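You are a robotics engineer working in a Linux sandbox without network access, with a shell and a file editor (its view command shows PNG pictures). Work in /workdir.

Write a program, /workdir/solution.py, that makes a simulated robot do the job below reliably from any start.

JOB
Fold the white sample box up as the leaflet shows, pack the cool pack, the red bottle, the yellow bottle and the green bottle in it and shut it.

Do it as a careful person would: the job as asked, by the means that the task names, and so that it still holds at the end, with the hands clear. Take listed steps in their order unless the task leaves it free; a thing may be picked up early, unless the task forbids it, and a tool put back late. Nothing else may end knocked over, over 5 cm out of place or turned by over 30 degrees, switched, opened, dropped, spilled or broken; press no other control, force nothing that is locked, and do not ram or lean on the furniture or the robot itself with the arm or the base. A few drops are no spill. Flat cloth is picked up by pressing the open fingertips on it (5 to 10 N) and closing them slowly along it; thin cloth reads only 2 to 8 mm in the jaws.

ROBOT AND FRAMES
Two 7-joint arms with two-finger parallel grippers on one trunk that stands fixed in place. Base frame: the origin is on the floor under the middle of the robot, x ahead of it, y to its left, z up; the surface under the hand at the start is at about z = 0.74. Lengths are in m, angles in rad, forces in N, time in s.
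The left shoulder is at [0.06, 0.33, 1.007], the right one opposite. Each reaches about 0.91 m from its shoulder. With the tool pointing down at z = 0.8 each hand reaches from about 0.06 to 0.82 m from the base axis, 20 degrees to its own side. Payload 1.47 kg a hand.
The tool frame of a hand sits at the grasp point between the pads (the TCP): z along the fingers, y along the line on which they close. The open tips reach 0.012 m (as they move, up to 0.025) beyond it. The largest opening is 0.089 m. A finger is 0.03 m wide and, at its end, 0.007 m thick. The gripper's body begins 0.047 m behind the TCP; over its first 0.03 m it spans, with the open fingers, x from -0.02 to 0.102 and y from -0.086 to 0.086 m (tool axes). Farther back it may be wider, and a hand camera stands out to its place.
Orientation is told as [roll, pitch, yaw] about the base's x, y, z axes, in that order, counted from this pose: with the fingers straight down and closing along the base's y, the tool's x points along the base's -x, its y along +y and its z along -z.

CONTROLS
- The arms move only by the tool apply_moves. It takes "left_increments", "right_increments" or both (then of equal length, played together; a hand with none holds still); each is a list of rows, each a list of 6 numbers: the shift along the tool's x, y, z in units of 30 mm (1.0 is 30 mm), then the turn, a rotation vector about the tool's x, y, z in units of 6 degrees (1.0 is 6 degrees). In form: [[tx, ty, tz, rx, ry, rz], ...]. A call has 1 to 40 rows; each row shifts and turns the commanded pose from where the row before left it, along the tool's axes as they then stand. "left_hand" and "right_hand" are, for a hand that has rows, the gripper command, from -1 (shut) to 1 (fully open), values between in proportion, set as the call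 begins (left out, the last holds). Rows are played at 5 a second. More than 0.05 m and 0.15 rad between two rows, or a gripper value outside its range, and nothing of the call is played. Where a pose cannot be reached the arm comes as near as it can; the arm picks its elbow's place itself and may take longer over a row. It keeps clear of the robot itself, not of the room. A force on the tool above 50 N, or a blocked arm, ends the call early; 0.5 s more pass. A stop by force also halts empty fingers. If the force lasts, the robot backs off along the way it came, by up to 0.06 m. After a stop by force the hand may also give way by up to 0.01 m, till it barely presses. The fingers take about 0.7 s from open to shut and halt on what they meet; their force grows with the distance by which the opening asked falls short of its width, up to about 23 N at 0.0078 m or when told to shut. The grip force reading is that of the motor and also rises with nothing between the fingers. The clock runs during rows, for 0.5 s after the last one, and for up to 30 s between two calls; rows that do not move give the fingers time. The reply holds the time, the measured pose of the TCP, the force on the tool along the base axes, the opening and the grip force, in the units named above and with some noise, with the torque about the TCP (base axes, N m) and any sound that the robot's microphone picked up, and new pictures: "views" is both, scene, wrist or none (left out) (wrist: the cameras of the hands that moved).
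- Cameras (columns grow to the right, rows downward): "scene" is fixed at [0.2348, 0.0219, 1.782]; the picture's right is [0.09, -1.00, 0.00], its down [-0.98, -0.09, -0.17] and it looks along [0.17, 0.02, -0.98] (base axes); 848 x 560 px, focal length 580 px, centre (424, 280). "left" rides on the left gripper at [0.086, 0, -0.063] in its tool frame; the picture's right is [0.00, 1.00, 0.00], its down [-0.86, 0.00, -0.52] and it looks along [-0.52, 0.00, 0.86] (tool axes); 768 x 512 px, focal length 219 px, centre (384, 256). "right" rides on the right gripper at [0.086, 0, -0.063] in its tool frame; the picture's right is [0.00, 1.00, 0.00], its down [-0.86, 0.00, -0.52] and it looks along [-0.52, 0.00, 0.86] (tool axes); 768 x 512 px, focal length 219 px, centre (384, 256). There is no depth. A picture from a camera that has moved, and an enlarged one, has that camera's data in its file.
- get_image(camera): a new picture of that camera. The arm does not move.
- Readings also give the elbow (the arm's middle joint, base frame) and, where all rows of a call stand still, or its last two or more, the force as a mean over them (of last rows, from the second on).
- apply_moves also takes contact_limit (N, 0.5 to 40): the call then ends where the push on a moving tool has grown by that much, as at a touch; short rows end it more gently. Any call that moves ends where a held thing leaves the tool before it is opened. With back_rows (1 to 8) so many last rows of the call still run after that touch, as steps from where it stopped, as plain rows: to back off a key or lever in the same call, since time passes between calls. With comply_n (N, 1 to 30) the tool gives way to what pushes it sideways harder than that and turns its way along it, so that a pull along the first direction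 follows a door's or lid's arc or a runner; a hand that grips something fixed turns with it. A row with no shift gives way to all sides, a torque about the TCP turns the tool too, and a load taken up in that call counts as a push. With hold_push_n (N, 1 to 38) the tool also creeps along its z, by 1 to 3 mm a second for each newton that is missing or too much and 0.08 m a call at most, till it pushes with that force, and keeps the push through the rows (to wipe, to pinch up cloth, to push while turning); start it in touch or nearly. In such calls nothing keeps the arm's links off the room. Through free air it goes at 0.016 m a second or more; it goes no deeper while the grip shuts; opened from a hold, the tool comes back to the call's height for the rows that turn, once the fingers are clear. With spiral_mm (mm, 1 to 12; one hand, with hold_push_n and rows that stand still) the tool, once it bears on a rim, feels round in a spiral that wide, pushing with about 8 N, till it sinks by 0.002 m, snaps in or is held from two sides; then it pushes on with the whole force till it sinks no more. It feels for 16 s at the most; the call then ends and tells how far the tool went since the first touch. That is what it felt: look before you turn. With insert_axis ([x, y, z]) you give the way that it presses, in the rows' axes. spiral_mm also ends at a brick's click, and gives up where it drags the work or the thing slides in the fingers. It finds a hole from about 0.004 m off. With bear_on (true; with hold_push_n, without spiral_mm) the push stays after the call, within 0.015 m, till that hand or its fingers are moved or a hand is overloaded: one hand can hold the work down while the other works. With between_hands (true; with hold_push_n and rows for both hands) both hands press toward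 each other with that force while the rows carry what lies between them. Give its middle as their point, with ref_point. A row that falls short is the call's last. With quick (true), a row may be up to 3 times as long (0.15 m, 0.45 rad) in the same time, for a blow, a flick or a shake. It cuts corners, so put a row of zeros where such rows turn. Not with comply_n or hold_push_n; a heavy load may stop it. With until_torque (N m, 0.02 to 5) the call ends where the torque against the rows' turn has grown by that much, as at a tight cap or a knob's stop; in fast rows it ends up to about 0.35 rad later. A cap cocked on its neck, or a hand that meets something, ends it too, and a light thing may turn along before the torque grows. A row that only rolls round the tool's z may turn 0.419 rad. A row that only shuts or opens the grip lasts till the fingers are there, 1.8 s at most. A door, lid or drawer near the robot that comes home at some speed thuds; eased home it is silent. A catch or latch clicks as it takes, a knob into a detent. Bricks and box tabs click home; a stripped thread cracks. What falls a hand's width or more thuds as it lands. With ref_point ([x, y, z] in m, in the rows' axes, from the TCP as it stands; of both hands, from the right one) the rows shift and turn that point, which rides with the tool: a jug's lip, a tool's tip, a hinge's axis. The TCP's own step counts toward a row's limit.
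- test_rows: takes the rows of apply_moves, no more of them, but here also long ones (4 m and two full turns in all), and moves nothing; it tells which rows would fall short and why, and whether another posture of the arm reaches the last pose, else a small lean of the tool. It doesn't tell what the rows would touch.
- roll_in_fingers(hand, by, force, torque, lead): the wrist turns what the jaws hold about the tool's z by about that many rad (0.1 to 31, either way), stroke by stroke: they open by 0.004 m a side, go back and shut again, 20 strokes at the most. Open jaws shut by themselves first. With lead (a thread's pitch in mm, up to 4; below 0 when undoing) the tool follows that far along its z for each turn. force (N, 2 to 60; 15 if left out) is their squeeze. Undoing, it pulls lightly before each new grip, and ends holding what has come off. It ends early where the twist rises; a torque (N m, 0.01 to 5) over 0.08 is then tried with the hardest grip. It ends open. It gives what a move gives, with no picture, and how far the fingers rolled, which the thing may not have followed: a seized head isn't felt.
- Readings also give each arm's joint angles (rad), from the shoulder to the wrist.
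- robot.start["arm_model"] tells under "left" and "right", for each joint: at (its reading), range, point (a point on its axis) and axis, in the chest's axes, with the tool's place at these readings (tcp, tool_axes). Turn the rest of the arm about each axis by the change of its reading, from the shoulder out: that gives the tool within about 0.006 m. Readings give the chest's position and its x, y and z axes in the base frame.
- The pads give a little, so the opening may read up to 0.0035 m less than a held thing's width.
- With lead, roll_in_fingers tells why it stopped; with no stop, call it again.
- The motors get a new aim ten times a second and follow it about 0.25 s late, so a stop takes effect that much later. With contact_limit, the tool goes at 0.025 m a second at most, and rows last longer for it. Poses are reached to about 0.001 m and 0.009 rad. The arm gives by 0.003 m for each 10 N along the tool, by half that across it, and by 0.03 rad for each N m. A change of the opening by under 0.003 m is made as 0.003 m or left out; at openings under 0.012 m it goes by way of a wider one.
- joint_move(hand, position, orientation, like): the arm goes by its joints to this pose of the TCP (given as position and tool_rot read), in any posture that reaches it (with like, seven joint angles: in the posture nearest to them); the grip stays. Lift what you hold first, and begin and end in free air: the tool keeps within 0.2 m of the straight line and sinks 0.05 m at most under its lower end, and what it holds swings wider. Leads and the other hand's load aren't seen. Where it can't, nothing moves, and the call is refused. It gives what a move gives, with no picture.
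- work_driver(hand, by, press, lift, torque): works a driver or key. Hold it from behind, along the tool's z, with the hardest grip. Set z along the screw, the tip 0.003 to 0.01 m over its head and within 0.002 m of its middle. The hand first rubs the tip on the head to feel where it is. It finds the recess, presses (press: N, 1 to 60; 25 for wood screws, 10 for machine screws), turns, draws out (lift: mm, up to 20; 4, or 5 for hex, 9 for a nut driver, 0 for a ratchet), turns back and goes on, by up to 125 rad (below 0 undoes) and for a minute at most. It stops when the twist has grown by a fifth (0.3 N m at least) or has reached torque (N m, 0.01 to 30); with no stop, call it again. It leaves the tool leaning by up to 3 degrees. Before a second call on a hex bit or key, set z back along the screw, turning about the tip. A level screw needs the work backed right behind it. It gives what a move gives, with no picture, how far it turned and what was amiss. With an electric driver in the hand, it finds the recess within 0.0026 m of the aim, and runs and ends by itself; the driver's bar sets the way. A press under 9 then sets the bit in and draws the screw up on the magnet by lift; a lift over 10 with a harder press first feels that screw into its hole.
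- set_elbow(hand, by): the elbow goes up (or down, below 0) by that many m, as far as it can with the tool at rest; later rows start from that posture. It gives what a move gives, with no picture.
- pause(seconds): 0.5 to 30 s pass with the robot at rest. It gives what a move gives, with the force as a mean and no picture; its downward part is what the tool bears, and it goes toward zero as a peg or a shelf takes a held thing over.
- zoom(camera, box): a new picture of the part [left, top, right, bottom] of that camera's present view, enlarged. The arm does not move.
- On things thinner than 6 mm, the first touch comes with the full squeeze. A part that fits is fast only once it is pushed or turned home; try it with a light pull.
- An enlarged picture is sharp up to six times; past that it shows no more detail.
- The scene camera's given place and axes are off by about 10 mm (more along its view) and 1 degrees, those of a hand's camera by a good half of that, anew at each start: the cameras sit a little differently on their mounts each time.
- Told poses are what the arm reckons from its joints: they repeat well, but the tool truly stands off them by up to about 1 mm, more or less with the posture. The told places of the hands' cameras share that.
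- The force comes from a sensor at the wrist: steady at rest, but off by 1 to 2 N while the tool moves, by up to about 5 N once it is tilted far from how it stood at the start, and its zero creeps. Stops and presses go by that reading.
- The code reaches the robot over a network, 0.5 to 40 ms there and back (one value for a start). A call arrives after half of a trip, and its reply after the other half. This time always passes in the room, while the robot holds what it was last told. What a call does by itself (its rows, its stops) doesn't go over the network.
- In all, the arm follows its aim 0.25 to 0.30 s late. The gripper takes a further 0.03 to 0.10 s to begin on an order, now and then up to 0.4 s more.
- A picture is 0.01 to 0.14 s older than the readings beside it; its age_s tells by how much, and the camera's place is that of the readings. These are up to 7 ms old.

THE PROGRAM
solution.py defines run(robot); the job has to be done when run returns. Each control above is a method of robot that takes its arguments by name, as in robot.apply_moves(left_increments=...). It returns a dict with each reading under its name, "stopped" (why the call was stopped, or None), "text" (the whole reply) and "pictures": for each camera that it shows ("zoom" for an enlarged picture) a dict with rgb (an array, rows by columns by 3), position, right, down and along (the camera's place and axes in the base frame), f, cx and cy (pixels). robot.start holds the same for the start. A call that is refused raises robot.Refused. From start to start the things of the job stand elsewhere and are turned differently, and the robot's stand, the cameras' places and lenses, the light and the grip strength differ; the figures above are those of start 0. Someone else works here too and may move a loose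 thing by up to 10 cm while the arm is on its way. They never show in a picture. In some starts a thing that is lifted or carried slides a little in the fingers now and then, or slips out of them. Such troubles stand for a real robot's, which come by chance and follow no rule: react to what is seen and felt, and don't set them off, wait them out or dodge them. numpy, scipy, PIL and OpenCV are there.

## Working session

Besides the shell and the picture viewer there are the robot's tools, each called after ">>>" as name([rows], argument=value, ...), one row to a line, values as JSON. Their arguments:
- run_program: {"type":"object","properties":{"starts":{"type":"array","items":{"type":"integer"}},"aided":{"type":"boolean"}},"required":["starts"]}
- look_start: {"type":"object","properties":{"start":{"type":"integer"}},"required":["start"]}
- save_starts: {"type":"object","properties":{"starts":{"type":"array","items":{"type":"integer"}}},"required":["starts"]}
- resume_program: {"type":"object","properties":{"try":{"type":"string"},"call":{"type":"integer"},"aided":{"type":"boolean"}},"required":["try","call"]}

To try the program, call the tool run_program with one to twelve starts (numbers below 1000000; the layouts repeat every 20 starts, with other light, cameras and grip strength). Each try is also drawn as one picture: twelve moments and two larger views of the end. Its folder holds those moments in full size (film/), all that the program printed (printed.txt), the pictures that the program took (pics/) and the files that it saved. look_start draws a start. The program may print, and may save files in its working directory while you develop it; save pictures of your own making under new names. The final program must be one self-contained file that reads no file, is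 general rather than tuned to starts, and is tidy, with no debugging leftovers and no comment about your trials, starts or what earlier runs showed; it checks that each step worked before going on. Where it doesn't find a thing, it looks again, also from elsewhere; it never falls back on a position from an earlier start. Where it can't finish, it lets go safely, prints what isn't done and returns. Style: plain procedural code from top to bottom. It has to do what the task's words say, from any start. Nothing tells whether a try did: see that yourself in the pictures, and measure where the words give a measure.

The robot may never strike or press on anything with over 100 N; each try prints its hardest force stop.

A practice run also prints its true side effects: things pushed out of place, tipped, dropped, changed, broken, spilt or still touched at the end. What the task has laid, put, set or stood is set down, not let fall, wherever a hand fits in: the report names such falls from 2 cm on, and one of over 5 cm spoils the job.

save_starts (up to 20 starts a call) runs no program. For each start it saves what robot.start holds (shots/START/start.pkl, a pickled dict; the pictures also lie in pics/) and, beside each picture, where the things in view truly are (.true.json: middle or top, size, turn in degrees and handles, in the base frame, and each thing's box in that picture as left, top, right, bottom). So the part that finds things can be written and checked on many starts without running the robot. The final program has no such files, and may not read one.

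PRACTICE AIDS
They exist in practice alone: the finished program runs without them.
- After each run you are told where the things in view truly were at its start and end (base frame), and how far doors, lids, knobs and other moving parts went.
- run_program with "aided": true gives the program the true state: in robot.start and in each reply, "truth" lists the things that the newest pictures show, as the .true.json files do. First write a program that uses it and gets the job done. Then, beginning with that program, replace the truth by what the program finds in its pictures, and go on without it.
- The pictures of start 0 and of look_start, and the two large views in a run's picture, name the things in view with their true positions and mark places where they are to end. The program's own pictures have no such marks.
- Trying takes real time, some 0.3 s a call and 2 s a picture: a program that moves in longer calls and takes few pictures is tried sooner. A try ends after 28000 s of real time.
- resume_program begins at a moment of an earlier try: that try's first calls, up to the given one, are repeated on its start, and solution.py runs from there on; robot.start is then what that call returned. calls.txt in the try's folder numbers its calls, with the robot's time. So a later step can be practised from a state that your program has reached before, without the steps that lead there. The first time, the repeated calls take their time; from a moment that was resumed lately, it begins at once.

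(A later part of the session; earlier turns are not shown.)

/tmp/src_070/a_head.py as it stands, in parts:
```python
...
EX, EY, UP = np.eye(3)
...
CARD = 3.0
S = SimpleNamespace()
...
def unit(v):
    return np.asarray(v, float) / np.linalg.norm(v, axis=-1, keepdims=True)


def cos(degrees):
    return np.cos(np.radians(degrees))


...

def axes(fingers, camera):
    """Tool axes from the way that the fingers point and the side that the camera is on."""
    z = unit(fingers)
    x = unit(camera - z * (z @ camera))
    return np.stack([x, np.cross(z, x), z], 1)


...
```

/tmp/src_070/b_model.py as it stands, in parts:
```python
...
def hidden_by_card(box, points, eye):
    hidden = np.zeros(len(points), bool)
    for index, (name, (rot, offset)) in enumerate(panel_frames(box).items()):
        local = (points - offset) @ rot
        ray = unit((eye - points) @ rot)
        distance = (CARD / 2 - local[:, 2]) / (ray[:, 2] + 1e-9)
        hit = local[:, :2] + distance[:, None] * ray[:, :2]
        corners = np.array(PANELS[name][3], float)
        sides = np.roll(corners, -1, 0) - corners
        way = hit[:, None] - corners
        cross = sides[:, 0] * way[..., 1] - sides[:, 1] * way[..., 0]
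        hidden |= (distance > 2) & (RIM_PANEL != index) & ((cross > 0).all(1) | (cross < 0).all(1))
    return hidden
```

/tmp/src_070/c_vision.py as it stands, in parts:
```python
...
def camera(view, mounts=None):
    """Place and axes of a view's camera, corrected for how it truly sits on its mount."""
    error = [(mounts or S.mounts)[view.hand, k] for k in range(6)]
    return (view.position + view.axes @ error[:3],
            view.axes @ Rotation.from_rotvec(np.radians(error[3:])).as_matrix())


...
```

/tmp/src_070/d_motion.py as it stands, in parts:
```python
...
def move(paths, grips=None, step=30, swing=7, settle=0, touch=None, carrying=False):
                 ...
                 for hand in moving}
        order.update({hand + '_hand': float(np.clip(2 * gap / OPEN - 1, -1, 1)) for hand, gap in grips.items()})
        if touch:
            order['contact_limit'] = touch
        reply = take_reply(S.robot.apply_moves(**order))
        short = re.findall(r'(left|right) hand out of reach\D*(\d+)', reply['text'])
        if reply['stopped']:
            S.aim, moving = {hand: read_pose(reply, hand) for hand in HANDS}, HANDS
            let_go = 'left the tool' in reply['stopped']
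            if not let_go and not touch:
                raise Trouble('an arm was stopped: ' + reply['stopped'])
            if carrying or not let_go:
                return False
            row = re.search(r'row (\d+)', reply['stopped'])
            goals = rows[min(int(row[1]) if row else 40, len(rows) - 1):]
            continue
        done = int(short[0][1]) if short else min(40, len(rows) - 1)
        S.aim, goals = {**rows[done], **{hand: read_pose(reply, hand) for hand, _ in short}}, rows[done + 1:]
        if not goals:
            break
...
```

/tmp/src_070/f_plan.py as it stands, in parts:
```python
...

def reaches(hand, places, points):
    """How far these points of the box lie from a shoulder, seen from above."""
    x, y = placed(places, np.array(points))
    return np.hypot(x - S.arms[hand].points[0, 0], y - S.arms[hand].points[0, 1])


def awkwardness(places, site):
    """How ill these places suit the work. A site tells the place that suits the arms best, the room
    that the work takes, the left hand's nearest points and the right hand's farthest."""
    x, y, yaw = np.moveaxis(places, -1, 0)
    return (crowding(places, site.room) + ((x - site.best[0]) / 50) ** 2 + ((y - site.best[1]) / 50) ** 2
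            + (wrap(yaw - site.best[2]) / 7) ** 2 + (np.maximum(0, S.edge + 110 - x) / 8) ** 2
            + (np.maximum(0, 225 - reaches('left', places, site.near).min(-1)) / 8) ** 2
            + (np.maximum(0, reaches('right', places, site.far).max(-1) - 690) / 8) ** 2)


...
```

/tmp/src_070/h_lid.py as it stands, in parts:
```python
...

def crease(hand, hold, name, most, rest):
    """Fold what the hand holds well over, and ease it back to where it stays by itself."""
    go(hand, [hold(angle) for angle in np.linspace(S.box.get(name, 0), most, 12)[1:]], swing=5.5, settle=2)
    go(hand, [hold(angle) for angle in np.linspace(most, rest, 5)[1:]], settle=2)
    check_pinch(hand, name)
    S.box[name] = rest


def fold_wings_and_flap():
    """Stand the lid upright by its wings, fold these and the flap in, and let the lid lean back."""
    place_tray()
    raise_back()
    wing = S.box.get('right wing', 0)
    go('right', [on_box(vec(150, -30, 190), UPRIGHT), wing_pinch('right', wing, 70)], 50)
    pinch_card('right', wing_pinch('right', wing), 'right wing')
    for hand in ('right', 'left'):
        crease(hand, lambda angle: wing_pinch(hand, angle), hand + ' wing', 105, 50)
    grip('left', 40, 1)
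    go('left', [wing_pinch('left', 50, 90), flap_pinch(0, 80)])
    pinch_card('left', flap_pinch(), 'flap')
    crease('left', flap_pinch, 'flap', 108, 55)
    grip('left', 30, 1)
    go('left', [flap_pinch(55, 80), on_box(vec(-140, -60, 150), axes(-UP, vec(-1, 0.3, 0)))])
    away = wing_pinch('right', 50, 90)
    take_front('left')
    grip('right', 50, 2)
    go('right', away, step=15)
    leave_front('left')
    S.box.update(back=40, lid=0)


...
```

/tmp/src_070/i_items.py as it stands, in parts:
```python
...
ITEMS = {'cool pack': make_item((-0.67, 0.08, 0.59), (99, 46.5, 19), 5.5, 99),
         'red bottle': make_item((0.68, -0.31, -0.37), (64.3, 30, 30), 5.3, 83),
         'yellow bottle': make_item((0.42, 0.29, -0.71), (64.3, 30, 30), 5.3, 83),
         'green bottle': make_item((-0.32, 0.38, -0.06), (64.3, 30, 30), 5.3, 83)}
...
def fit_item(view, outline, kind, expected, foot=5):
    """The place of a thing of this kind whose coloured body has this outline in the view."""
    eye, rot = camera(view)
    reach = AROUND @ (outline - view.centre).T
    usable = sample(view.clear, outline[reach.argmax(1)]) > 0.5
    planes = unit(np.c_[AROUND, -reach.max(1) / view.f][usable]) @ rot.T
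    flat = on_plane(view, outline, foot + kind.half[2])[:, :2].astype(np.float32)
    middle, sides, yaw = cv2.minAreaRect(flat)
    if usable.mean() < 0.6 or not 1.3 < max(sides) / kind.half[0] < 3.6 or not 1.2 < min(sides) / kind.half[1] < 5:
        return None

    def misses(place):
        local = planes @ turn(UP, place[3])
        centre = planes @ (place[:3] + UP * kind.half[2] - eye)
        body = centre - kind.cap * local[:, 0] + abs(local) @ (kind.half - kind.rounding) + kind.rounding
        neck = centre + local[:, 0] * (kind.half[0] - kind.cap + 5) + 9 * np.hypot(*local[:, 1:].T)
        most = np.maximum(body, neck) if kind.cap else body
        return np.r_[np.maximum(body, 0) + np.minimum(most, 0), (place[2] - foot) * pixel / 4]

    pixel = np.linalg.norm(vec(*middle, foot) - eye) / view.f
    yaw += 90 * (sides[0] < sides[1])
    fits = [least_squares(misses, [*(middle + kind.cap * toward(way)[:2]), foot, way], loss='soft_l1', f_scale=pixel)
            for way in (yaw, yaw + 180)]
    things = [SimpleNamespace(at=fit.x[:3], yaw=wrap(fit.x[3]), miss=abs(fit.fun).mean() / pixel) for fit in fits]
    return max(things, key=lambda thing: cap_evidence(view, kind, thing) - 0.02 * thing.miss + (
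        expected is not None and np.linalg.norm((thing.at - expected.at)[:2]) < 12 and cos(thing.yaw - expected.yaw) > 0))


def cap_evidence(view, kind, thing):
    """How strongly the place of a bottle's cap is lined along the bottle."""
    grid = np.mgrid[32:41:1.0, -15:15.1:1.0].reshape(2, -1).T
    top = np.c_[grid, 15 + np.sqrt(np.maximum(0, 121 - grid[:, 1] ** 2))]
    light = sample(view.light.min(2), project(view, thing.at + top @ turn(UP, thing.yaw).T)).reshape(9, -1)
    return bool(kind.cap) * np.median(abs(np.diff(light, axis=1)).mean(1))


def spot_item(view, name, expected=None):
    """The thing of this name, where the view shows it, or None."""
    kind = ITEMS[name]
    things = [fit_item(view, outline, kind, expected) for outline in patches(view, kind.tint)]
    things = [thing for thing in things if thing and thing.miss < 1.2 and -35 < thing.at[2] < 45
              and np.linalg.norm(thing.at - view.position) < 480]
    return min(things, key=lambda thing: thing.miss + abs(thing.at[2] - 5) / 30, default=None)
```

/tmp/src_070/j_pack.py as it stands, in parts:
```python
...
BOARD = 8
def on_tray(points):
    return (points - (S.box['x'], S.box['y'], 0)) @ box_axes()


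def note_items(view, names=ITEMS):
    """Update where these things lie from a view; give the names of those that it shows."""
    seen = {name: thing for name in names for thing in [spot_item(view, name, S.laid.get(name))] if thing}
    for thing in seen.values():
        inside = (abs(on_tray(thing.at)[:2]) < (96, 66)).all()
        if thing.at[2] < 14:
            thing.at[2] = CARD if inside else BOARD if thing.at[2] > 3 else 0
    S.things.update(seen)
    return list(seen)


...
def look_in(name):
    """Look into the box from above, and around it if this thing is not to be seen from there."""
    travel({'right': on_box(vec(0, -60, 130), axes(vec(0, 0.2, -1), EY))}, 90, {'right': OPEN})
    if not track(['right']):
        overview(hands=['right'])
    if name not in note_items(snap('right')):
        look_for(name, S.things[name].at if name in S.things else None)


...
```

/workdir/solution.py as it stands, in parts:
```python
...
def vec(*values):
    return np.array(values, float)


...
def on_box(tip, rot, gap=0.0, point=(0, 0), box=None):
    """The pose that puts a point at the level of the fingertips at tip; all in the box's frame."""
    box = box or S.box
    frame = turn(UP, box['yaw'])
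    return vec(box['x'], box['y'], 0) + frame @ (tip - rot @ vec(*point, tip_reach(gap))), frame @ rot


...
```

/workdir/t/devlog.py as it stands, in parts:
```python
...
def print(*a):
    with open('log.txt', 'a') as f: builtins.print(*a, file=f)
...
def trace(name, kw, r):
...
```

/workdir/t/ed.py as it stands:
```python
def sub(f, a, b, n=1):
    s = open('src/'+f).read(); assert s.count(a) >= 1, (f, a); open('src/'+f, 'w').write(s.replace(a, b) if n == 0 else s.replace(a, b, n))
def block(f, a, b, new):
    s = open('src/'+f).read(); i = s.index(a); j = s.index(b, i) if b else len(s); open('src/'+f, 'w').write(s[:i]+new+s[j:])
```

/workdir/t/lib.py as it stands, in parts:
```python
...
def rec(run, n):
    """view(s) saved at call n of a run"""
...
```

View /tmp/m.png

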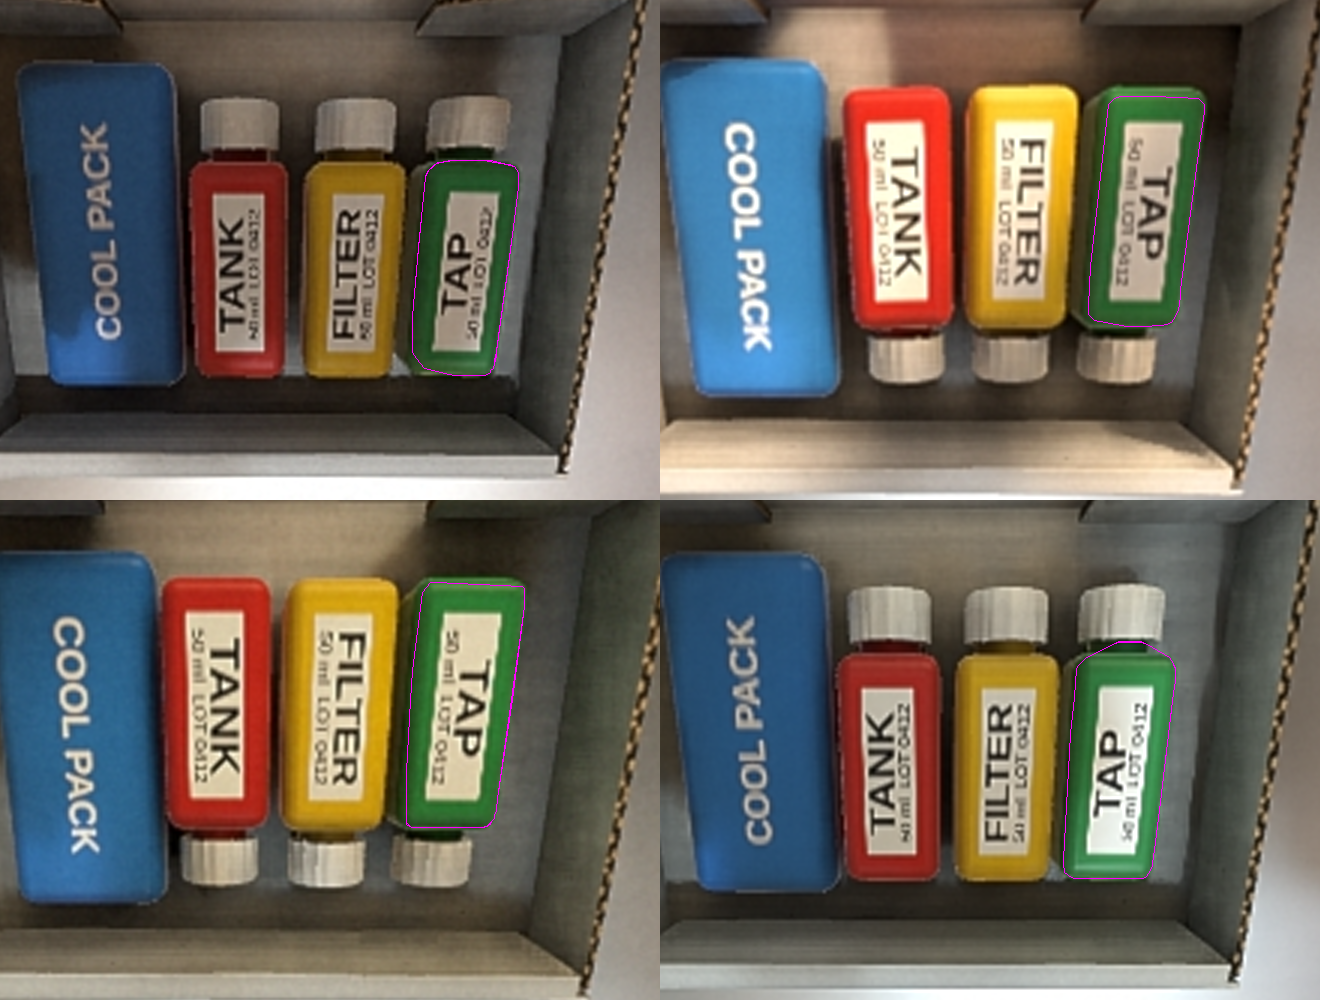

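```bash
cd /workdir; cat > /tmp/g.py <<'E'
exec(open('/workdir/t/lib.py').read())
import re, collections
E = collections.defaultdict(list)
for run in sorted(glob.glob('/workdir/runs/070_start*')):
    for l in open(run+'/trace.txt'):
        m = re.match(r'(\d+) (pick|look_in):\d+.* right true', l) or re.match(r'(\d+) (pick|look_in):\d+[^|]*$', l)
        if not m: continue
        n = int(m[1])
        try: v = rec(run, n)[0]
        except Exception: continue
        S.mounts=v.d['mounts']; S.mount_doubt=2; v = rec(run, n)[0]; S.box=v.d['box']
        for name in ITEMS:
            if name not in v.T: continue
            t = 1000*np.array(v.T[name]['centre'])-UP*740
            th = spot_item(v, name)
            inside = (abs(on_tray(t)[:2]) < (96, 66)).all()
            if m[2]=='pick' and np.linalg.norm((t-v.position)[:2])>110: continue
            if m[2]=='look_in' and not inside: continue
            if not th: E[m[2], name, 'none'].append([0]*5); continue
            z = CARD if inside else BOARD if th.at[2] > 3 else 0
            c = th.at+UP*ITEMS[name].half[2]; ray = c-camera(v)[0]; c2 = c+ray*(z-th.at[2])/ray[2]
            E[m[2], name, ''].append([np.linalg.norm((c-t)[:2]), np.linalg.norm((c2-t)[:2]), th.at[2], th.miss, abs(z+ITEMS[name].half[2]-t[2])])
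for k, e in sorted(E.items()): e=np.array(e); print(k, len(e), 'mean', e.mean(0), 'max', e.max(0), 'min', e.min(0))
E
python3 /tmp/g.py
```

```text
('look_in', 'cool pack', '') 32 mean [1.04 1.08 4.14 0.29 0.5 ] max [2.36 2.18 6.1  0.62 0.5 ] min [0.26 0.14 0.79 0.12 0.5 ]
('look_in', 'green bottle', '') 8 mean [ 4.08  2.16 -4.36  0.71  0.  ] max [ 7.89  4.33 -0.88  0.88  0.  ] min [ 2.78  1.21 -9.31  0.61  0.  ]
('look_in', 'red bottle', '') 24 mean [1.08 1.07 3.54 0.22 0.  ] max [2.93 2.93 5.84 0.33 0.  ] min [0.37 0.41 1.3  0.08 0.  ]
('look_in', 'yellow bottle', '') 16 mean [1.01 0.95 2.12 0.26 0.  ] max [2.45 2.35 4.37 0.49 0.  ] min [0.14 0.19 0.45 0.17 0.  ]
('pick', 'cool pack', '') 9 mean [0.96 0.87 7.5  0.11 0.5 ] max [1.62 1.51 8.22 0.16 0.5 ] min [0.25 0.35 5.64 0.07 0.5 ]
('pick', 'green bottle', '') 15 mean [1.47 1.62 7.76 0.27 0.53] max [4.62 6.37 9.15 0.49 8.  ] min [0.53 0.65 2.74 0.16 0.  ]
('pick', 'green bottle', 'none') 5 mean [0. 0. 0. 0. 0.] max [0 0 0 0 0] min [0 0 0 0 0]
('pick', 'red bottle', '') 9 mean [1.7  1.48 8.41 0.26 0.  ] max [2.74 1.98 9.51 1.   0.  ] min [1.05 0.78 6.63 0.12 0.  ]
('pick', 'yellow bottle', '') 15 mean [1.32 1.38 8.7  0.25 0.  ] max [2.8  2.83 9.88 0.73 0.  ] min [0.81 0.82 7.2  0.13 0.  ]
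```

```bash
cd /workdir; python3 - <<'E'
import sys; sys.path.insert(0,'t')
from ed import *
sub('j_pack.py', """        inside = (abs(on_tray(thing.at)[:2]) < (96, 66)).all()
        if thing.at[2] < 14:
            thing.at[2] = CARD if inside else BOARD if thing.at[2] > 3 else 0
""", """        if thing.at[2] >= 14:
            continue
        if (abs(on_tray(thing.at)[:2]) < (96, 66)).all():
            sight = thing.at + 15 * UP - camera(view)[0]
            thing.at += sight * (CARD - thing.at[2]) / sight[2]
        else:
            thing.at[2] = BOARD if thing.at[2] > 3 else 0
""")
sub('j_pack.py', "on_box(vec(0, -60, 130), axes", "on_box(vec(15, -60, 130), axes")
E
cat > fin.sh <<'E'
#!/bin/bash
cd /workdir; python3 - <<'P'
import glob
open('solution.py', 'w').write('\n\n\n'.join(open(f).read().strip('\n') for f in sorted(glob.glob('src/[a-y]_*.py'))) + '\n')
P
python3 -m py_compile solution.py && wc -l solution.py && md5sum solution.py
E
chmod +x fin.sh; ./fin.sh; python3 - <<'E'
import ast, re, collections, builtins
s = open('/workdir/solution.py').read(); t = ast.parse(s)
words = collections.Counter(re.findall(r'[A-Za-z_]\w*', s))
top = set()
for n in t.body:
    if isinstance(n, (ast.FunctionDef, ast.ClassDef)): top.add(n.name)
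    elif isinstance(n, ast.Assign): top |= {x.id for a in n.targets for x in ast.walk(a) if isinstance(x, ast.Name)}
    elif isinstance(n, (ast.Import, ast.ImportFrom)): top |= {(a.asname or a.name) for a in n.names}
print('unused', [n for n in top if words[n] < 2])
for f in t.body:
    if isinstance(f, ast.FunctionDef):
        st = {x.id for x in ast.walk(f) if isinstance(x, ast.Name) and isinstance(x.ctx, ast.Store)} | {a.arg for x in ast.walk(f) if isinstance(x, ast.arguments) for a in x.args+([x.vararg] if x.vararg else [])+([x.kwarg] if x.kwarg else [])} | {x.name for x in ast.walk(f) if isinstance(x, (ast.FunctionDef, ast.ExceptHandler)) and x is not f and x.name}
        ld = {x.id for x in ast.walk(f) if isinstance(x, ast.Name) and isinstance(x.ctx, ast.Load)}
        if st-ld-{'_'}: print(f.name, 'unused local', st-ld-{'_'})
        if st & top: print(f.name, 'shadows', st & top)
        if ld-st-top-set(dir(builtins)): print(f.name, 'UNDEFINED', ld-st-top-set(dir(builtins)))
print([(i+1, len(l)) for i, l in enumerate(s.splitlines()) if len(l) > 118])
print(collections.Counter(re.findall(r'S\.(\w+)', s)))
E
grep -nE "peek|report|truth|open\(|pickle" solution.py
```

```text
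1822 solution.py
3503fe88c8d4392246be261ec7544182  solution.py
unused []
axes shadows {'camera'}
panel_frames shadows {'crease'}
hidden_by_card shadows {'distance'}
fit_box shadows {'reaches'}
move shadows {'let_go'}
fold_side shadows {'crease'}
[(1471, 122)]
Counter({'box': 72, 'aim': 19, 'things': 16, 'arms': 10, 'last': 8, 'clicks': 7, 'mounts': 6, 'robot': 5, 'load': 5, 'edge': 5, 'locked': 4, 'mount_doubt': 3, 'views': 3, 'laid': 3, 'values': 2, 'room': 2, 'eased': 2, 'items': 1})
```

```bash
cd /workdir; sed -n 1471p solution.py; python3 - <<'E'
import sys; sys.path.insert(0,'t')
from ed import *
sub('a_head.py', '''def axes(fingers, camera):''', '''def axes(fingers, side):''')
sub('a_head.py', '''unit(camera - z * (z @ camera))''', '''unit(side - z * (z @ side))''')
sub('h_lid.py', 'def crease(', 'def fold_held(')
sub('h_lid.py', "        crease(hand, lambda", "        fold_held(hand, lambda")
sub('h_lid.py', "    crease('left', flap", "    fold_held('left', flap")
sub('b_model.py', "distance = (CARD / 2", "depth = (CARD / 2")
sub('b_model.py', "distance[:, None] * ray", "depth[:, None] * ray")
sub('b_model.py', "(distance > 2)", "(depth > 2)")
sub('f_plan.py', "def reaches(", "def from_shoulder(")
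sub('f_plan.py', "reaches('left'", "from_shoulder('left'")
sub('f_plan.py', "reaches('right'", "from_shoulder('right'")
sub('d_motion.py', "let_go = 'left the tool'", "lost = 'left the tool'")
sub('d_motion.py', "if not let_go and not touch", "if not lost and not touch")
sub('d_motion.py', "if carrying or not let_go", "if carrying or not lost")
sub('i_items.py', """    return max(things, key=lambda thing: cap_evidence(view, kind, thing) - 0.02 * thing.miss + (
        expected is not None and np.linalg.norm((thing.at - expected.at)[:2]) < 12 and cos(thing.yaw - expected.yaw) > 0))
""", """    return max(things, key=lambda thing: cap_evidence(view, kind, thing) - 0.02 * thing.miss + agrees(thing, expected))


def agrees(thing, expected):
    return bool(expected) and np.linalg.norm((thing.at - expected.at)[:2]) < 12 and cos(thing.yaw - expected.yaw) > 0
""")
E
./fin.sh; awk 'length>119' solution.py
```

```text
        expected is not None and np.linalg.norm((thing.at - expected.at)[:2]) < 12 and cos(thing.yaw - expected.yaw) > 0))
1825 solution.py
d20e29887cb133f41eebd2ce2e98e343  solution.py
```

>>> run_program(starts=[100,101,102,103,104,105,107,109,111,117,118,119])

```text
start 100: the program ran to its end; ended at 744 s after 385 calls; force stops 0; side effects: none; picture: runs/071_start100/film.png
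truly, at the start (base frame, m): white sample box middle [0.364, 0.216, 0.741], turned -48.0 degrees; cool pack middle [0.483, -0.037, 0.758], turned 62.0 degrees; white sample box inside top [0.365, 0.217, 0.743], turned -48.0 degrees; red bottle middle [0.482, -0.166, 0.763], turned 62.0 degrees; yellow bottle middle [0.429, -0.137, 0.763], turned 62.0 degrees; green bottle middle [0.376, -0.109, 0.763], turned 62.0 degrees; white sample box right side middle [0.444, 0.128, 0.741], turned to 0.0 degrees (shut 90.0, open 0.0); white sample box right back ear middle [0.51, 0.189, 0.741], turned to 0.0 degrees (shut 90.0, open 0.0); white sample board middle [0.454, -0.09, 0.744], turned 62.0 degrees; white sample box back wall middle [0.431, 0.277, 0.741], turned to -0.0 degrees (shut 90.0, open 0.0); white sample box right front ear middle [0.375, 0.066, 0.741], turned to -0.0 degrees (shut 90.0, open 0.0); white sample box front wall middle [0.297, 0.155, 0.741], turned to -0.0 degrees (shut 90.0, open 0.0); white sample box wall top middle [0.278, 0.138, 0.741], turned to -0.0 degrees (shut 90.0, open 0.0); white sample box right lid wing middle [0.569, 0.256, 0.741], turned to 0.0 degrees (shut 90.0, open 0.0); white sample box lid middle [0.495, 0.334, 0.741], turned to 0.0 degrees (shut 90.0, open 0.0); white sample box inner wall middle [0.26, 0.121, 0.741], turned to 0.0 degrees (shut 90.0, open 0.0)
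truly, at the end (base frame, m): white sample box middle [0.412, 0.222, 0.741], turned -93.0 degrees; white sample box inside top [0.413, 0.222, 0.743], turned -93.0 degrees; white sample box right lid wing middle [0.411, 0.13, 0.77], turned to 87.2 degrees (shut 90.0, open 0.0); white sample box left lid wing middle [0.421, 0.315, 0.77], turned to 87.2 degrees (shut 90.0, open 0.0); white sample box left side middle [0.417, 0.319, 0.763], turned to 88.9 degrees (shut 90.0, open 0.0); white sample box right side middle [0.407, 0.126, 0.763], turned to 89.0 degrees (shut 90.0, open 0.0); white sample box lid middle [0.419, 0.222, 0.786], turned to 92.0 degrees (shut 90.0, open 0.0); white sample box right front ear middle [0.342, 0.156, 0.763], turned to 89.5 degrees (shut 90.0, open 0.0); white sample box wall top middle [0.346, 0.226, 0.785], turned to 86.9 degrees (shut 90.0, open 0.0); white sample box back wall middle [0.482, 0.219, 0.763], turned to 86.9 degrees (shut 90.0, open 0.0); white sample box lid flap middle [0.354, 0.225, 0.77], turned to 87.2 degrees (shut 90.0, open 0.0); white sample box inner wall middle [0.35, 0.226, 0.764], turned to 92.1 degrees (shut 90.0, open 0.0); white sample box front wall middle [0.342, 0.226, 0.763], turned to 89.3 degrees (shut 90.0, open 0.0); white sample board middle [0.454, -0.09, 0.744], turned 62.0 degrees; box leaflet middle [0.819, -0.058, 0.873], turned -94.0 degrees
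truly, parts that move: white sample box right side turns from 90 (shut) to 0 (open) degrees: 0 at the start, 0 to 140.1 on the way, 89 at the end; white sample box right back ear turns from 90 (shut) to 0 (open) degrees: 0 at the start, -11.1 to 172 on the way, 89.3 at the end; white sample box back wall turns from 90 (shut) to 0 (open) degrees: -0 at the start, -0.2 to 90.6 on the way, 86.9 at the end; white sample box right front ear turns from 90 (shut) to 0 (open) degrees: -0 at the start, -11.2 to 170 on the way, 89.5 at the end; white sample box front wall turns from 90 (shut) to 0 (open) degrees: -0 at the start, -0 to 91.7 on the way, 89.3 at the end; white sample box wall top turns from 90 (shut) to 0 (open) degrees: -0 at the start, -0 to 97.7 on the way, 86.9 at the end; white sample box right lid wing turns from 90 (shut) to 0 (open) degrees: 0 at the start, -0.3 to 104.5 on the way, 87.2 at the end; white sample box lid turns from 90 (shut) to 0 (open) degrees: 0 at the start, -0.1 to 92 on the way, 92 at the end
The box is folded, packed and shut.

start 101: the program ran to its end; ended at 739 s after 377 calls; force stops 0; side effects: none; picture: runs/071_start101/film.png
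truly, at the start (base frame, m): white sample box middle [0.434, 0.331, 0.741], turned -46.0 degrees; cool pack middle [0.482, -0.095, 0.758], turned 27.0 degrees; white sample box inside top [0.435, 0.333, 0.743], turned -46.0 degrees; red bottle middle [0.407, -0.2, 0.763], turned 27.0 degrees; yellow bottle middle [0.38, -0.146, 0.763], turned 27.0 degrees; green bottle middle [0.353, -0.092, 0.763], turned 27.0 degrees; white sample board middle [0.428, -0.122, 0.744], turned 27.0 degrees; white sample box right front ear middle [0.45, 0.182, 0.741], turned to -0.0 degrees (shut 90.0, open 0.0); white sample box wall top middle [0.351, 0.25, 0.741], turned to -0.0 degrees (shut 90.0, open 0.0); white sample box front wall middle [0.369, 0.268, 0.741], turned to -0.0 degrees (shut 90.0, open 0.0); white sample box inner wall middle [0.334, 0.233, 0.741], turned to 0.0 degrees (shut 90.0, open 0.0); white sample box right side middle [0.516, 0.247, 0.741], turned to 0.0 degrees (shut 90.0, open 0.0); white sample box right back ear middle [0.581, 0.31, 0.741], turned to 0.0 degrees (shut 90.0, open 0.0); white sample box left front ear middle [0.285, 0.351, 0.741], turned to -0.0 degrees (shut 90.0, open 0.0); white sample box back wall middle [0.499, 0.395, 0.741], turned to -0.0 degrees (shut 90.0, open 0.0); white sample box left side middle [0.351, 0.416, 0.741], turned to 0.0 degrees (shut 90.0, open 0.0)
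truly, at the end (base frame, m): white sample box inside top [0.416, 0.224, 0.743], turned -93.0 degrees; white sample box right lid wing middle [0.414, 0.131, 0.769], turned to 87.2 degrees (shut 90.0, open 0.0); white sample box left lid wing middle [0.424, 0.316, 0.769], turned to 87.2 degrees (shut 90.0, open 0.0); white sample box right side middle [0.409, 0.127, 0.763], turned to 89.0 degrees (shut 90.0, open 0.0); white sample box left side middle [0.419, 0.32, 0.763], turned to 89.0 degrees (shut 90.0, open 0.0); white sample box lid middle [0.422, 0.223, 0.785], turned to 92.3 degrees (shut 90.0, open 0.0); white sample box left front ear middle [0.352, 0.297, 0.763], turned to 89.5 degrees (shut 90.0, open 0.0); white sample box wall top middle [0.348, 0.227, 0.785], turned to 87.1 degrees (shut 90.0, open 0.0); white sample box back wall middle [0.485, 0.22, 0.763], turned to 87.0 degrees (shut 90.0, open 0.0); white sample box lid flap middle [0.357, 0.227, 0.769], turned to 87.0 degrees (shut 90.0, open 0.0); white sample box inner wall middle [0.352, 0.227, 0.764], turned to 91.9 degrees (shut 90.0, open 0.0); white sample box front wall middle [0.345, 0.227, 0.763], turned to 89.3 degrees (shut 90.0, open 0.0); white sample board middle [0.428, -0.122, 0.744], turned 27.0 degrees
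truly, parts that move: white sample box right front ear turns from 90 (shut) to 0 (open) degrees: -0 at the start, -15.1 to 167.9 on the way, 89.5 at the end; white sample box wall top turns from 90 (shut) to 0 (open) degrees: -0 at the start, -0 to 97.7 on the way, 87.1 at the end; white sample box front wall turns from 90 (shut) to 0 (open) degrees: -0 at the start, -0 to 91.7 on the way, 89.3 at the end; white sample box inner wall turns from 90 (shut) to 0 (open) degrees: 0 at the start, 0 to 101.8 on the way, 91.9 at the end; white sample box right side turns from 90 (shut) to 0 (open) degrees: 0 at the start, 0 to 142.1 on the way, 89 at the end; white sample box right back ear turns from 90 (shut) to 0 (open) degrees: 0 at the start, -15.1 to 172 on the way, 90 at the end; white sample box left front ear turns from 90 (shut) to 0 (open) degrees: -0 at the start, -17.6 to 168.9 on the way, 89.5 at the end; white sample box back wall turns from 90 (shut) to 0 (open) degrees: -0 at the start, -0.8 to 90.6 on the way, 87 at the end
The box is folded, packed and shut.

start 102: the program ran to its end; ended at 712 s after 376 calls; force stops 0; side effects: none; picture: runs/071_start102/film.png
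truly, at the start (base frame, m): white sample box middle [0.484, 0.243, 0.741], turned -48.0 degrees; cool pack middle [0.544, 0.017, 0.758], turned 109.0 degrees; white sample box inside top [0.485, 0.244, 0.743], turned -48.0 degrees; red bottle middle [0.638, -0.07, 0.763], turned 109.0 degrees; yellow bottle middle [0.581, -0.09, 0.763], turned 109.0 degrees; green bottle middle [0.524, -0.11, 0.763], turned 109.0 degrees; white sample box front wall middle [0.417, 0.182, 0.741], turned to -0.0 degrees (shut 90.0, open 0.0); white sample box back wall middle [0.551, 0.304, 0.741], turned to -0.0 degrees (shut 90.0, open 0.0); white sample box left side middle [0.404, 0.33, 0.741], turned to 0.0 degrees (shut 90.0, open 0.0); white sample box wall top middle [0.398, 0.165, 0.741], turned to -0.0 degrees (shut 90.0, open 0.0); white sample box left front ear middle [0.336, 0.268, 0.741], turned to -0.0 degrees (shut 90.0, open 0.0); white sample box left back ear middle [0.471, 0.391, 0.741], turned to 0.0 degrees (shut 90.0, open 0.0); white sample box right side middle [0.563, 0.156, 0.741], turned to 0.0 degrees (shut 90.0, open 0.0); white sample box inner wall middle [0.38, 0.149, 0.741], turned to 0.0 degrees (shut 90.0, open 0.0); white sample board middle [0.563, -0.04, 0.744], turned 109.0 degrees; white sample box right front ear middle [0.495, 0.093, 0.741], turned to -0.0 degrees (shut 90.0, open 0.0)
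truly, at the end (base frame, m): white sample box middle [0.402, 0.246, 0.741], turned -90.0 degrees; white sample box inside top [0.403, 0.246, 0.743], turned -90.0 degrees; white sample box left lid wing middle [0.407, 0.339, 0.769], turned to 87.2 degrees (shut 90.0, open 0.0); white sample box right lid wing middle [0.405, 0.153, 0.769], turned to 87.4 degrees (shut 90.0, open 0.0); white sample box left side middle [0.402, 0.343, 0.763], turned to 89.0 degrees (shut 90.0, open 0.0); white sample box right side middle [0.401, 0.149, 0.763], turned to 89.8 degrees (shut 90.0, open 0.0); white sample box lid middle [0.409, 0.246, 0.785], turned to 92.3 degrees (shut 90.0, open 0.0); white sample box wall top middle [0.336, 0.247, 0.785], turned to 87.8 degrees (shut 90.0, open 0.0); white sample box back wall middle [0.472, 0.246, 0.763], turned to 86.9 degrees (shut 90.0, open 0.0); white sample box lid flap middle [0.344, 0.246, 0.769], turned to 87.0 degrees (shut 90.0, open 0.0); white sample box inner wall middle [0.339, 0.247, 0.764], turned to 91.3 degrees (shut 90.0, open 0.0); white sample box front wall middle [0.332, 0.247, 0.763], turned to 89.3 degrees (shut 90.0, open 0.0); white sample board middle [0.563, -0.04, 0.744], turned 109.0 degrees
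truly, parts that move: white sample box front wall turns from 90 (shut) to 0 (open) degrees: -0 at the start, -0 to 91.7 on the way, 89.3 at the end; white sample box back wall turns from 90 (shut) to 0 (open) degrees: -0 at the start, -0.1 to 90.6 on the way, 86.9 at the end; white sample box left side turns from 90 (shut) to 0 (open) degrees: 0 at the start, 0 to 143.7 on the way, 89 at the end; white sample box wall top turns from 90 (shut) to 0 (open) degrees: -0 at the start, -0 to 97.9 on the way, 87.8 at the end; white sample box left front ear turns from 90 (shut) to 0 (open) degrees: -0 at the start, -19.3 to 169.2 on the way, 89.5 at the end; white sample box left back ear turns from 90 (shut) to 0 (open) degrees: 0 at the start, -19.3 to 172 on the way, 89.3 at the end; white sample box right side turns from 90 (shut) to 0 (open) degrees: 0 at the start, 0 to 140 on the way, 89.8 at the end; white sample box inner wall turns from 90 (shut) to 0 (open) degrees: 0 at the start, 0 to 103 on the way, 91.3 at the end
The box is folded, packed and shut.

start 103: the program ran to its end; ended at 804 s after 435 calls; force stops 0; side effects: none; picture: runs/071_start103/film.png
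truly, at the start (base frame, m): white sample box middle [0.623, 0.116, 0.741], turned -30.0 degrees; cool pack middle [0.543, -0.148, 0.758], turned -6.0 degrees; white sample box inside top [0.624, 0.118, 0.743], turned -30.0 degrees; red bottle middle [0.423, -0.196, 0.763], turned -6.0 degrees; yellow bottle middle [0.43, -0.136, 0.763], turned -6.0 degrees; green bottle middle [0.436, -0.076, 0.763], turned -6.0 degrees; white sample box left side middle [0.521, 0.176, 0.741], turned to 0.0 degrees (shut 90.0, open 0.0); white sample box left back ear middle [0.566, 0.253, 0.741], turned to 0.0 degrees (shut 90.0, open 0.0); white sample box left front ear middle [0.474, 0.095, 0.741], turned to -0.0 degrees (shut 90.0, open 0.0); white sample board middle [0.483, -0.142, 0.744], turned -6.0 degrees; white sample box left lid wing middle [0.619, 0.325, 0.741], turned to 0.0 degrees (shut 90.0, open 0.0); white sample box back wall middle [0.668, 0.195, 0.741], turned to -0.0 degrees (shut 90.0, open 0.0); white sample box front wall middle [0.577, 0.038, 0.741], turned to -0.0 degrees (shut 90.0, open 0.0); white sample box wall top middle [0.565, 0.016, 0.741], turned to -0.0 degrees (shut 90.0, open 0.0); white sample box inner wall middle [0.552, -0.005, 0.741], turned to 0.0 degrees (shut 90.0, open 0.0); white sample box lid middle [0.711, 0.269, 0.741], turned to 0.0 degrees (shut 90.0, open 0.0)
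truly, at the end (base frame, m): white sample box inside top [0.449, 0.223, 0.743], turned -92.0 degrees; white sample box right lid wing middle [0.449, 0.13, 0.77], turned to 87.4 degrees (shut 90.0, open 0.0); white sample box left lid wing middle [0.455, 0.315, 0.77], turned to 87.2 degrees (shut 90.0, open 0.0); white sample box right side middle [0.445, 0.126, 0.763], turned to 89.7 degrees (shut 90.0, open 0.0); white sample box left side middle [0.451, 0.32, 0.763], turned to 88.9 degrees (shut 90.0, open 0.0); white sample box lid middle [0.455, 0.222, 0.786], turned to 92.1 degrees (shut 90.0, open 0.0); white sample box left front ear middle [0.384, 0.295, 0.763], turned to 89.5 degrees (shut 90.0, open 0.0); white sample box wall top middle [0.382, 0.225, 0.785], turned to 87.4 degrees (shut 90.0, open 0.0); white sample box back wall middle [0.518, 0.22, 0.763], turned to 86.9 degrees (shut 90.0, open 0.0); white sample box lid flap middle [0.39, 0.225, 0.769], turned to 87.2 degrees (shut 90.0, open 0.0); white sample box inner wall middle [0.386, 0.225, 0.764], turned to 91.7 degrees (shut 90.0, open 0.0); white sample box front wall middle [0.378, 0.225, 0.763], turned to 89.3 degrees (shut 90.0, open 0.0); white sample board middle [0.483, -0.142, 0.744], turned -6.0 degrees
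truly, parts that move: white sample box left side turns from 90 (shut) to 0 (open) degrees: 0 at the start, 0 to 143.8 on the way, 88.9 at the end; white sample box left back ear turns from 90 (shut) to 0 (open) degrees: 0 at the start, -19.6 to 172 on the way, 89.3 at the end; white sample box left front ear turns from 90 (shut) to 0 (open) degrees: -0 at the start, -19.6 to 168.7 on the way, 89.5 at the end; white sample box left lid wing turns from 90 (shut) to 0 (open) degrees: 0 at the start, -1.5 to 103.4 on the way, 87.2 at the end; white sample box back wall turns from 90 (shut) to 0 (open) degrees: -0 at the start, -0.1 to 90.6 on the way, 86.9 at the end; white sample box front wall turns from 90 (shut) to 0 (open) degrees: -0 at the start, -0 to 91.6 on the way, 89.3 at the end; white sample box wall top turns from 90 (shut) to 0 (open) degrees: -0 at the start, -0 to 97.7 on the way, 87.4 at the end; white sample box inner wall turns from 90 (shut) to 0 (open) degrees: 0 at the start, 0 to 106.5 on the way, 91.7 at the end
The box is folded, packed and shut.

start 104: the program ran to its end; ended at 939 s after 470 calls; force stops 0; side effects: none; picture: runs/071_start104/film.png
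truly, at the start (base frame, m): white sample box middle [0.469, 0.205, 0.741], turned 98.0 degrees; cool pack middle [0.482, -0.045, 0.758], turned 44.0 degrees; white sample box inside top [0.467, 0.205, 0.743], turned 98.0 degrees; red bottle middle [0.441, -0.167, 0.763], turned 44.0 degrees; yellow bottle middle [0.4, -0.123, 0.763], turned 44.0 degrees; green bottle middle [0.358, -0.08, 0.763], turned 44.0 degrees; white sample box right side middle [0.453, 0.323, 0.741], turned to 0.0 degrees (shut 90.0, open 0.0); white sample box front wall middle [0.559, 0.217, 0.741], turned to -0.0 degrees (shut 90.0, open 0.0); white sample box back wall middle [0.379, 0.194, 0.741], turned to -0.0 degrees (shut 90.0, open 0.0); white sample box right front ear middle [0.545, 0.335, 0.741], turned to -0.0 degrees (shut 90.0, open 0.0); white sample board middle [0.438, -0.086, 0.744], turned 44.0 degrees; white sample box wall top middle [0.583, 0.221, 0.741], turned to -0.0 degrees (shut 90.0, open 0.0); white sample box right back ear middle [0.364, 0.311, 0.741], turned to 0.0 degrees (shut 90.0, open 0.0); white sample box inner wall middle [0.607, 0.224, 0.741], turned to 0.0 degrees (shut 90.0, open 0.0); white sample box left side middle [0.484, 0.088, 0.741], turned to 0.0 degrees (shut 90.0, open 0.0); white sample box left front ear middle [0.576, 0.101, 0.741], turned to -0.0 degrees (shut 90.0, open 0.0)
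truly, at the end (base frame, m): white sample box middle [0.439, 0.252, 0.741], turned -86.0 degrees; white sample box left lid wing middle [0.437, 0.345, 0.775], turned to 87.0 degrees (shut 90.0, open 0.0); white sample box right lid wing middle [0.449, 0.16, 0.775], turned to 87.0 degrees (shut 90.0, open 0.0); white sample box right side middle [0.445, 0.155, 0.763], turned to 88.8 degrees (shut 90.0, open 0.0); white sample box left side middle [0.433, 0.349, 0.763], turned to 88.8 degrees (shut 90.0, open 0.0); white sample box right back ear middle [0.51, 0.184, 0.763], turned to 89.2 degrees (shut 90.0, open 0.0); white sample box lid middle [0.447, 0.253, 0.791], turned to 87.6 degrees (shut 90.0, open 0.0); white sample box back wall middle [0.509, 0.257, 0.763], turned to 86.5 degrees (shut 90.0, open 0.0); white sample box wall top middle [0.373, 0.248, 0.785], turned to 85.2 degrees (shut 90.0, open 0.0); white sample box lid flap middle [0.37, 0.248, 0.787], turned to 42.0 degrees (shut 90.0, open 0.0); white sample box front wall middle [0.37, 0.248, 0.763], turned to 89.3 degrees (shut 90.0, open 0.0); white sample board middle [0.438, -0.086, 0.744], turned 44.0 degrees; box leaflet middle [0.812, -0.06, 0.873], turned -71.0 degrees
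truly, parts that move: white sample box right side turns from 90 (shut) to 0 (open) degrees: 0 at the start, 0 to 139.1 on the way, 88.8 at the end; white sample box front wall turns from 90 (shut) to 0 (open) degrees: -0 at the start, -0 to 91.6 on the way, 89.3 at the end; white sample box back wall turns from 90 (shut) to 0 (open) degrees: -0 at the start, -0.1 to 90.6 on the way, 86.5 at the end; white sample box right front ear turns from 90 (shut) to 0 (open) degrees: -0 at the start, -8.7 to 167.8 on the way, 89.5 at the end; white sample box wall top turns from 90 (shut) to 0 (open) degrees: -0 at the start, -0 to 96.9 on the way, 85.2 at the end; white sample box right back ear turns from 90 (shut) to 0 (open) degrees: 0 at the start, -8.7 to 172 on the way, 89.2 at the end; white sample box inner wall turns from 90 (shut) to 0 (open) degrees: 0 at the start, 0 to 109.1 on the way, 93.8 at the end; white sample box left side turns from 90 (shut) to 0 (open) degrees: 0 at the start, 0 to 143.6 on the way, 88.8 at the end
The box is folded, packed and shut.

start 105: the program ran to its end; ended at 758 s after 389 calls; force stops 0; side effects: none; picture: runs/071_start105/film.png
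truly, at the start (base frame, m): white sample box middle [0.487, 0.222, 0.741], turned 17.0 degrees; cool pack middle [0.451, -0.051, 0.758], turned -177.0 degrees; white sample box inside top [0.487, 0.223, 0.743], turned 17.0 degrees; red bottle middle [0.56, 0.015, 0.763], turned -177.0 degrees; yellow bottle middle [0.564, -0.045, 0.763], turned -177.0 degrees; green bottle middle [0.567, -0.105, 0.763], turned -177.0 degrees; white sample box left side middle [0.374, 0.188, 0.741], turned to 0.0 degrees (shut 90.0, open 0.0); white sample box left back ear middle [0.349, 0.274, 0.741], turned to 0.0 degrees (shut 90.0, open 0.0); white sample box back wall middle [0.461, 0.309, 0.741], turned to -0.0 degrees (shut 90.0, open 0.0); white sample box left front ear middle [0.401, 0.099, 0.741], turned to -0.0 degrees (shut 90.0, open 0.0); white sample board middle [0.51, -0.048, 0.744], turned -177.0 degrees; white sample box front wall middle [0.513, 0.135, 0.741], turned to -0.0 degrees (shut 90.0, open 0.0); white sample box wall top middle [0.521, 0.111, 0.741], turned to -0.0 degrees (shut 90.0, open 0.0); white sample box left lid wing middle [0.332, 0.362, 0.741], turned to 0.0 degrees (shut 90.0, open 0.0); white sample box inner wall middle [0.528, 0.088, 0.741], turned to 0.0 degrees (shut 90.0, open 0.0); white sample box lid middle [0.437, 0.391, 0.741], turned to 0.0 degrees (shut 90.0, open 0.0)
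truly, at the end (base frame, m): white sample box inside top [0.403, 0.224, 0.743], turned -93.0 degrees; white sample box right lid wing middle [0.401, 0.131, 0.769], turned to 87.4 degrees (shut 90.0, open 0.0); white sample box left lid wing middle [0.411, 0.317, 0.769], turned to 87.2 degrees (shut 90.0, open 0.0); white sample box right side middle [0.397, 0.128, 0.763], turned to 89.6 degrees (shut 90.0, open 0.0); white sample box left side middle [0.407, 0.321, 0.763], turned to 89.0 degrees (shut 90.0, open 0.0); white sample box lid middle [0.409, 0.224, 0.785], turned to 92.1 degrees (shut 90.0, open 0.0); white sample box left front ear middle [0.34, 0.297, 0.763], turned to 89.5 degrees (shut 90.0, open 0.0); white sample box wall top middle [0.336, 0.228, 0.785], turned to 85.8 degrees (shut 90.0, open 0.0); white sample box back wall middle [0.472, 0.221, 0.763], turned to 87.1 degrees (shut 90.0, open 0.0); white sample box lid flap middle [0.344, 0.227, 0.769], turned to 87.2 degrees (shut 90.0, open 0.0); white sample box inner wall middle [0.34, 0.228, 0.764], turned to 93.2 degrees (shut 90.0, open 0.0); white sample box front wall middle [0.332, 0.228, 0.763], turned to 89.3 degrees (shut 90.0, open 0.0); white sample board middle [0.51, -0.048, 0.744], turned -177.0 degrees
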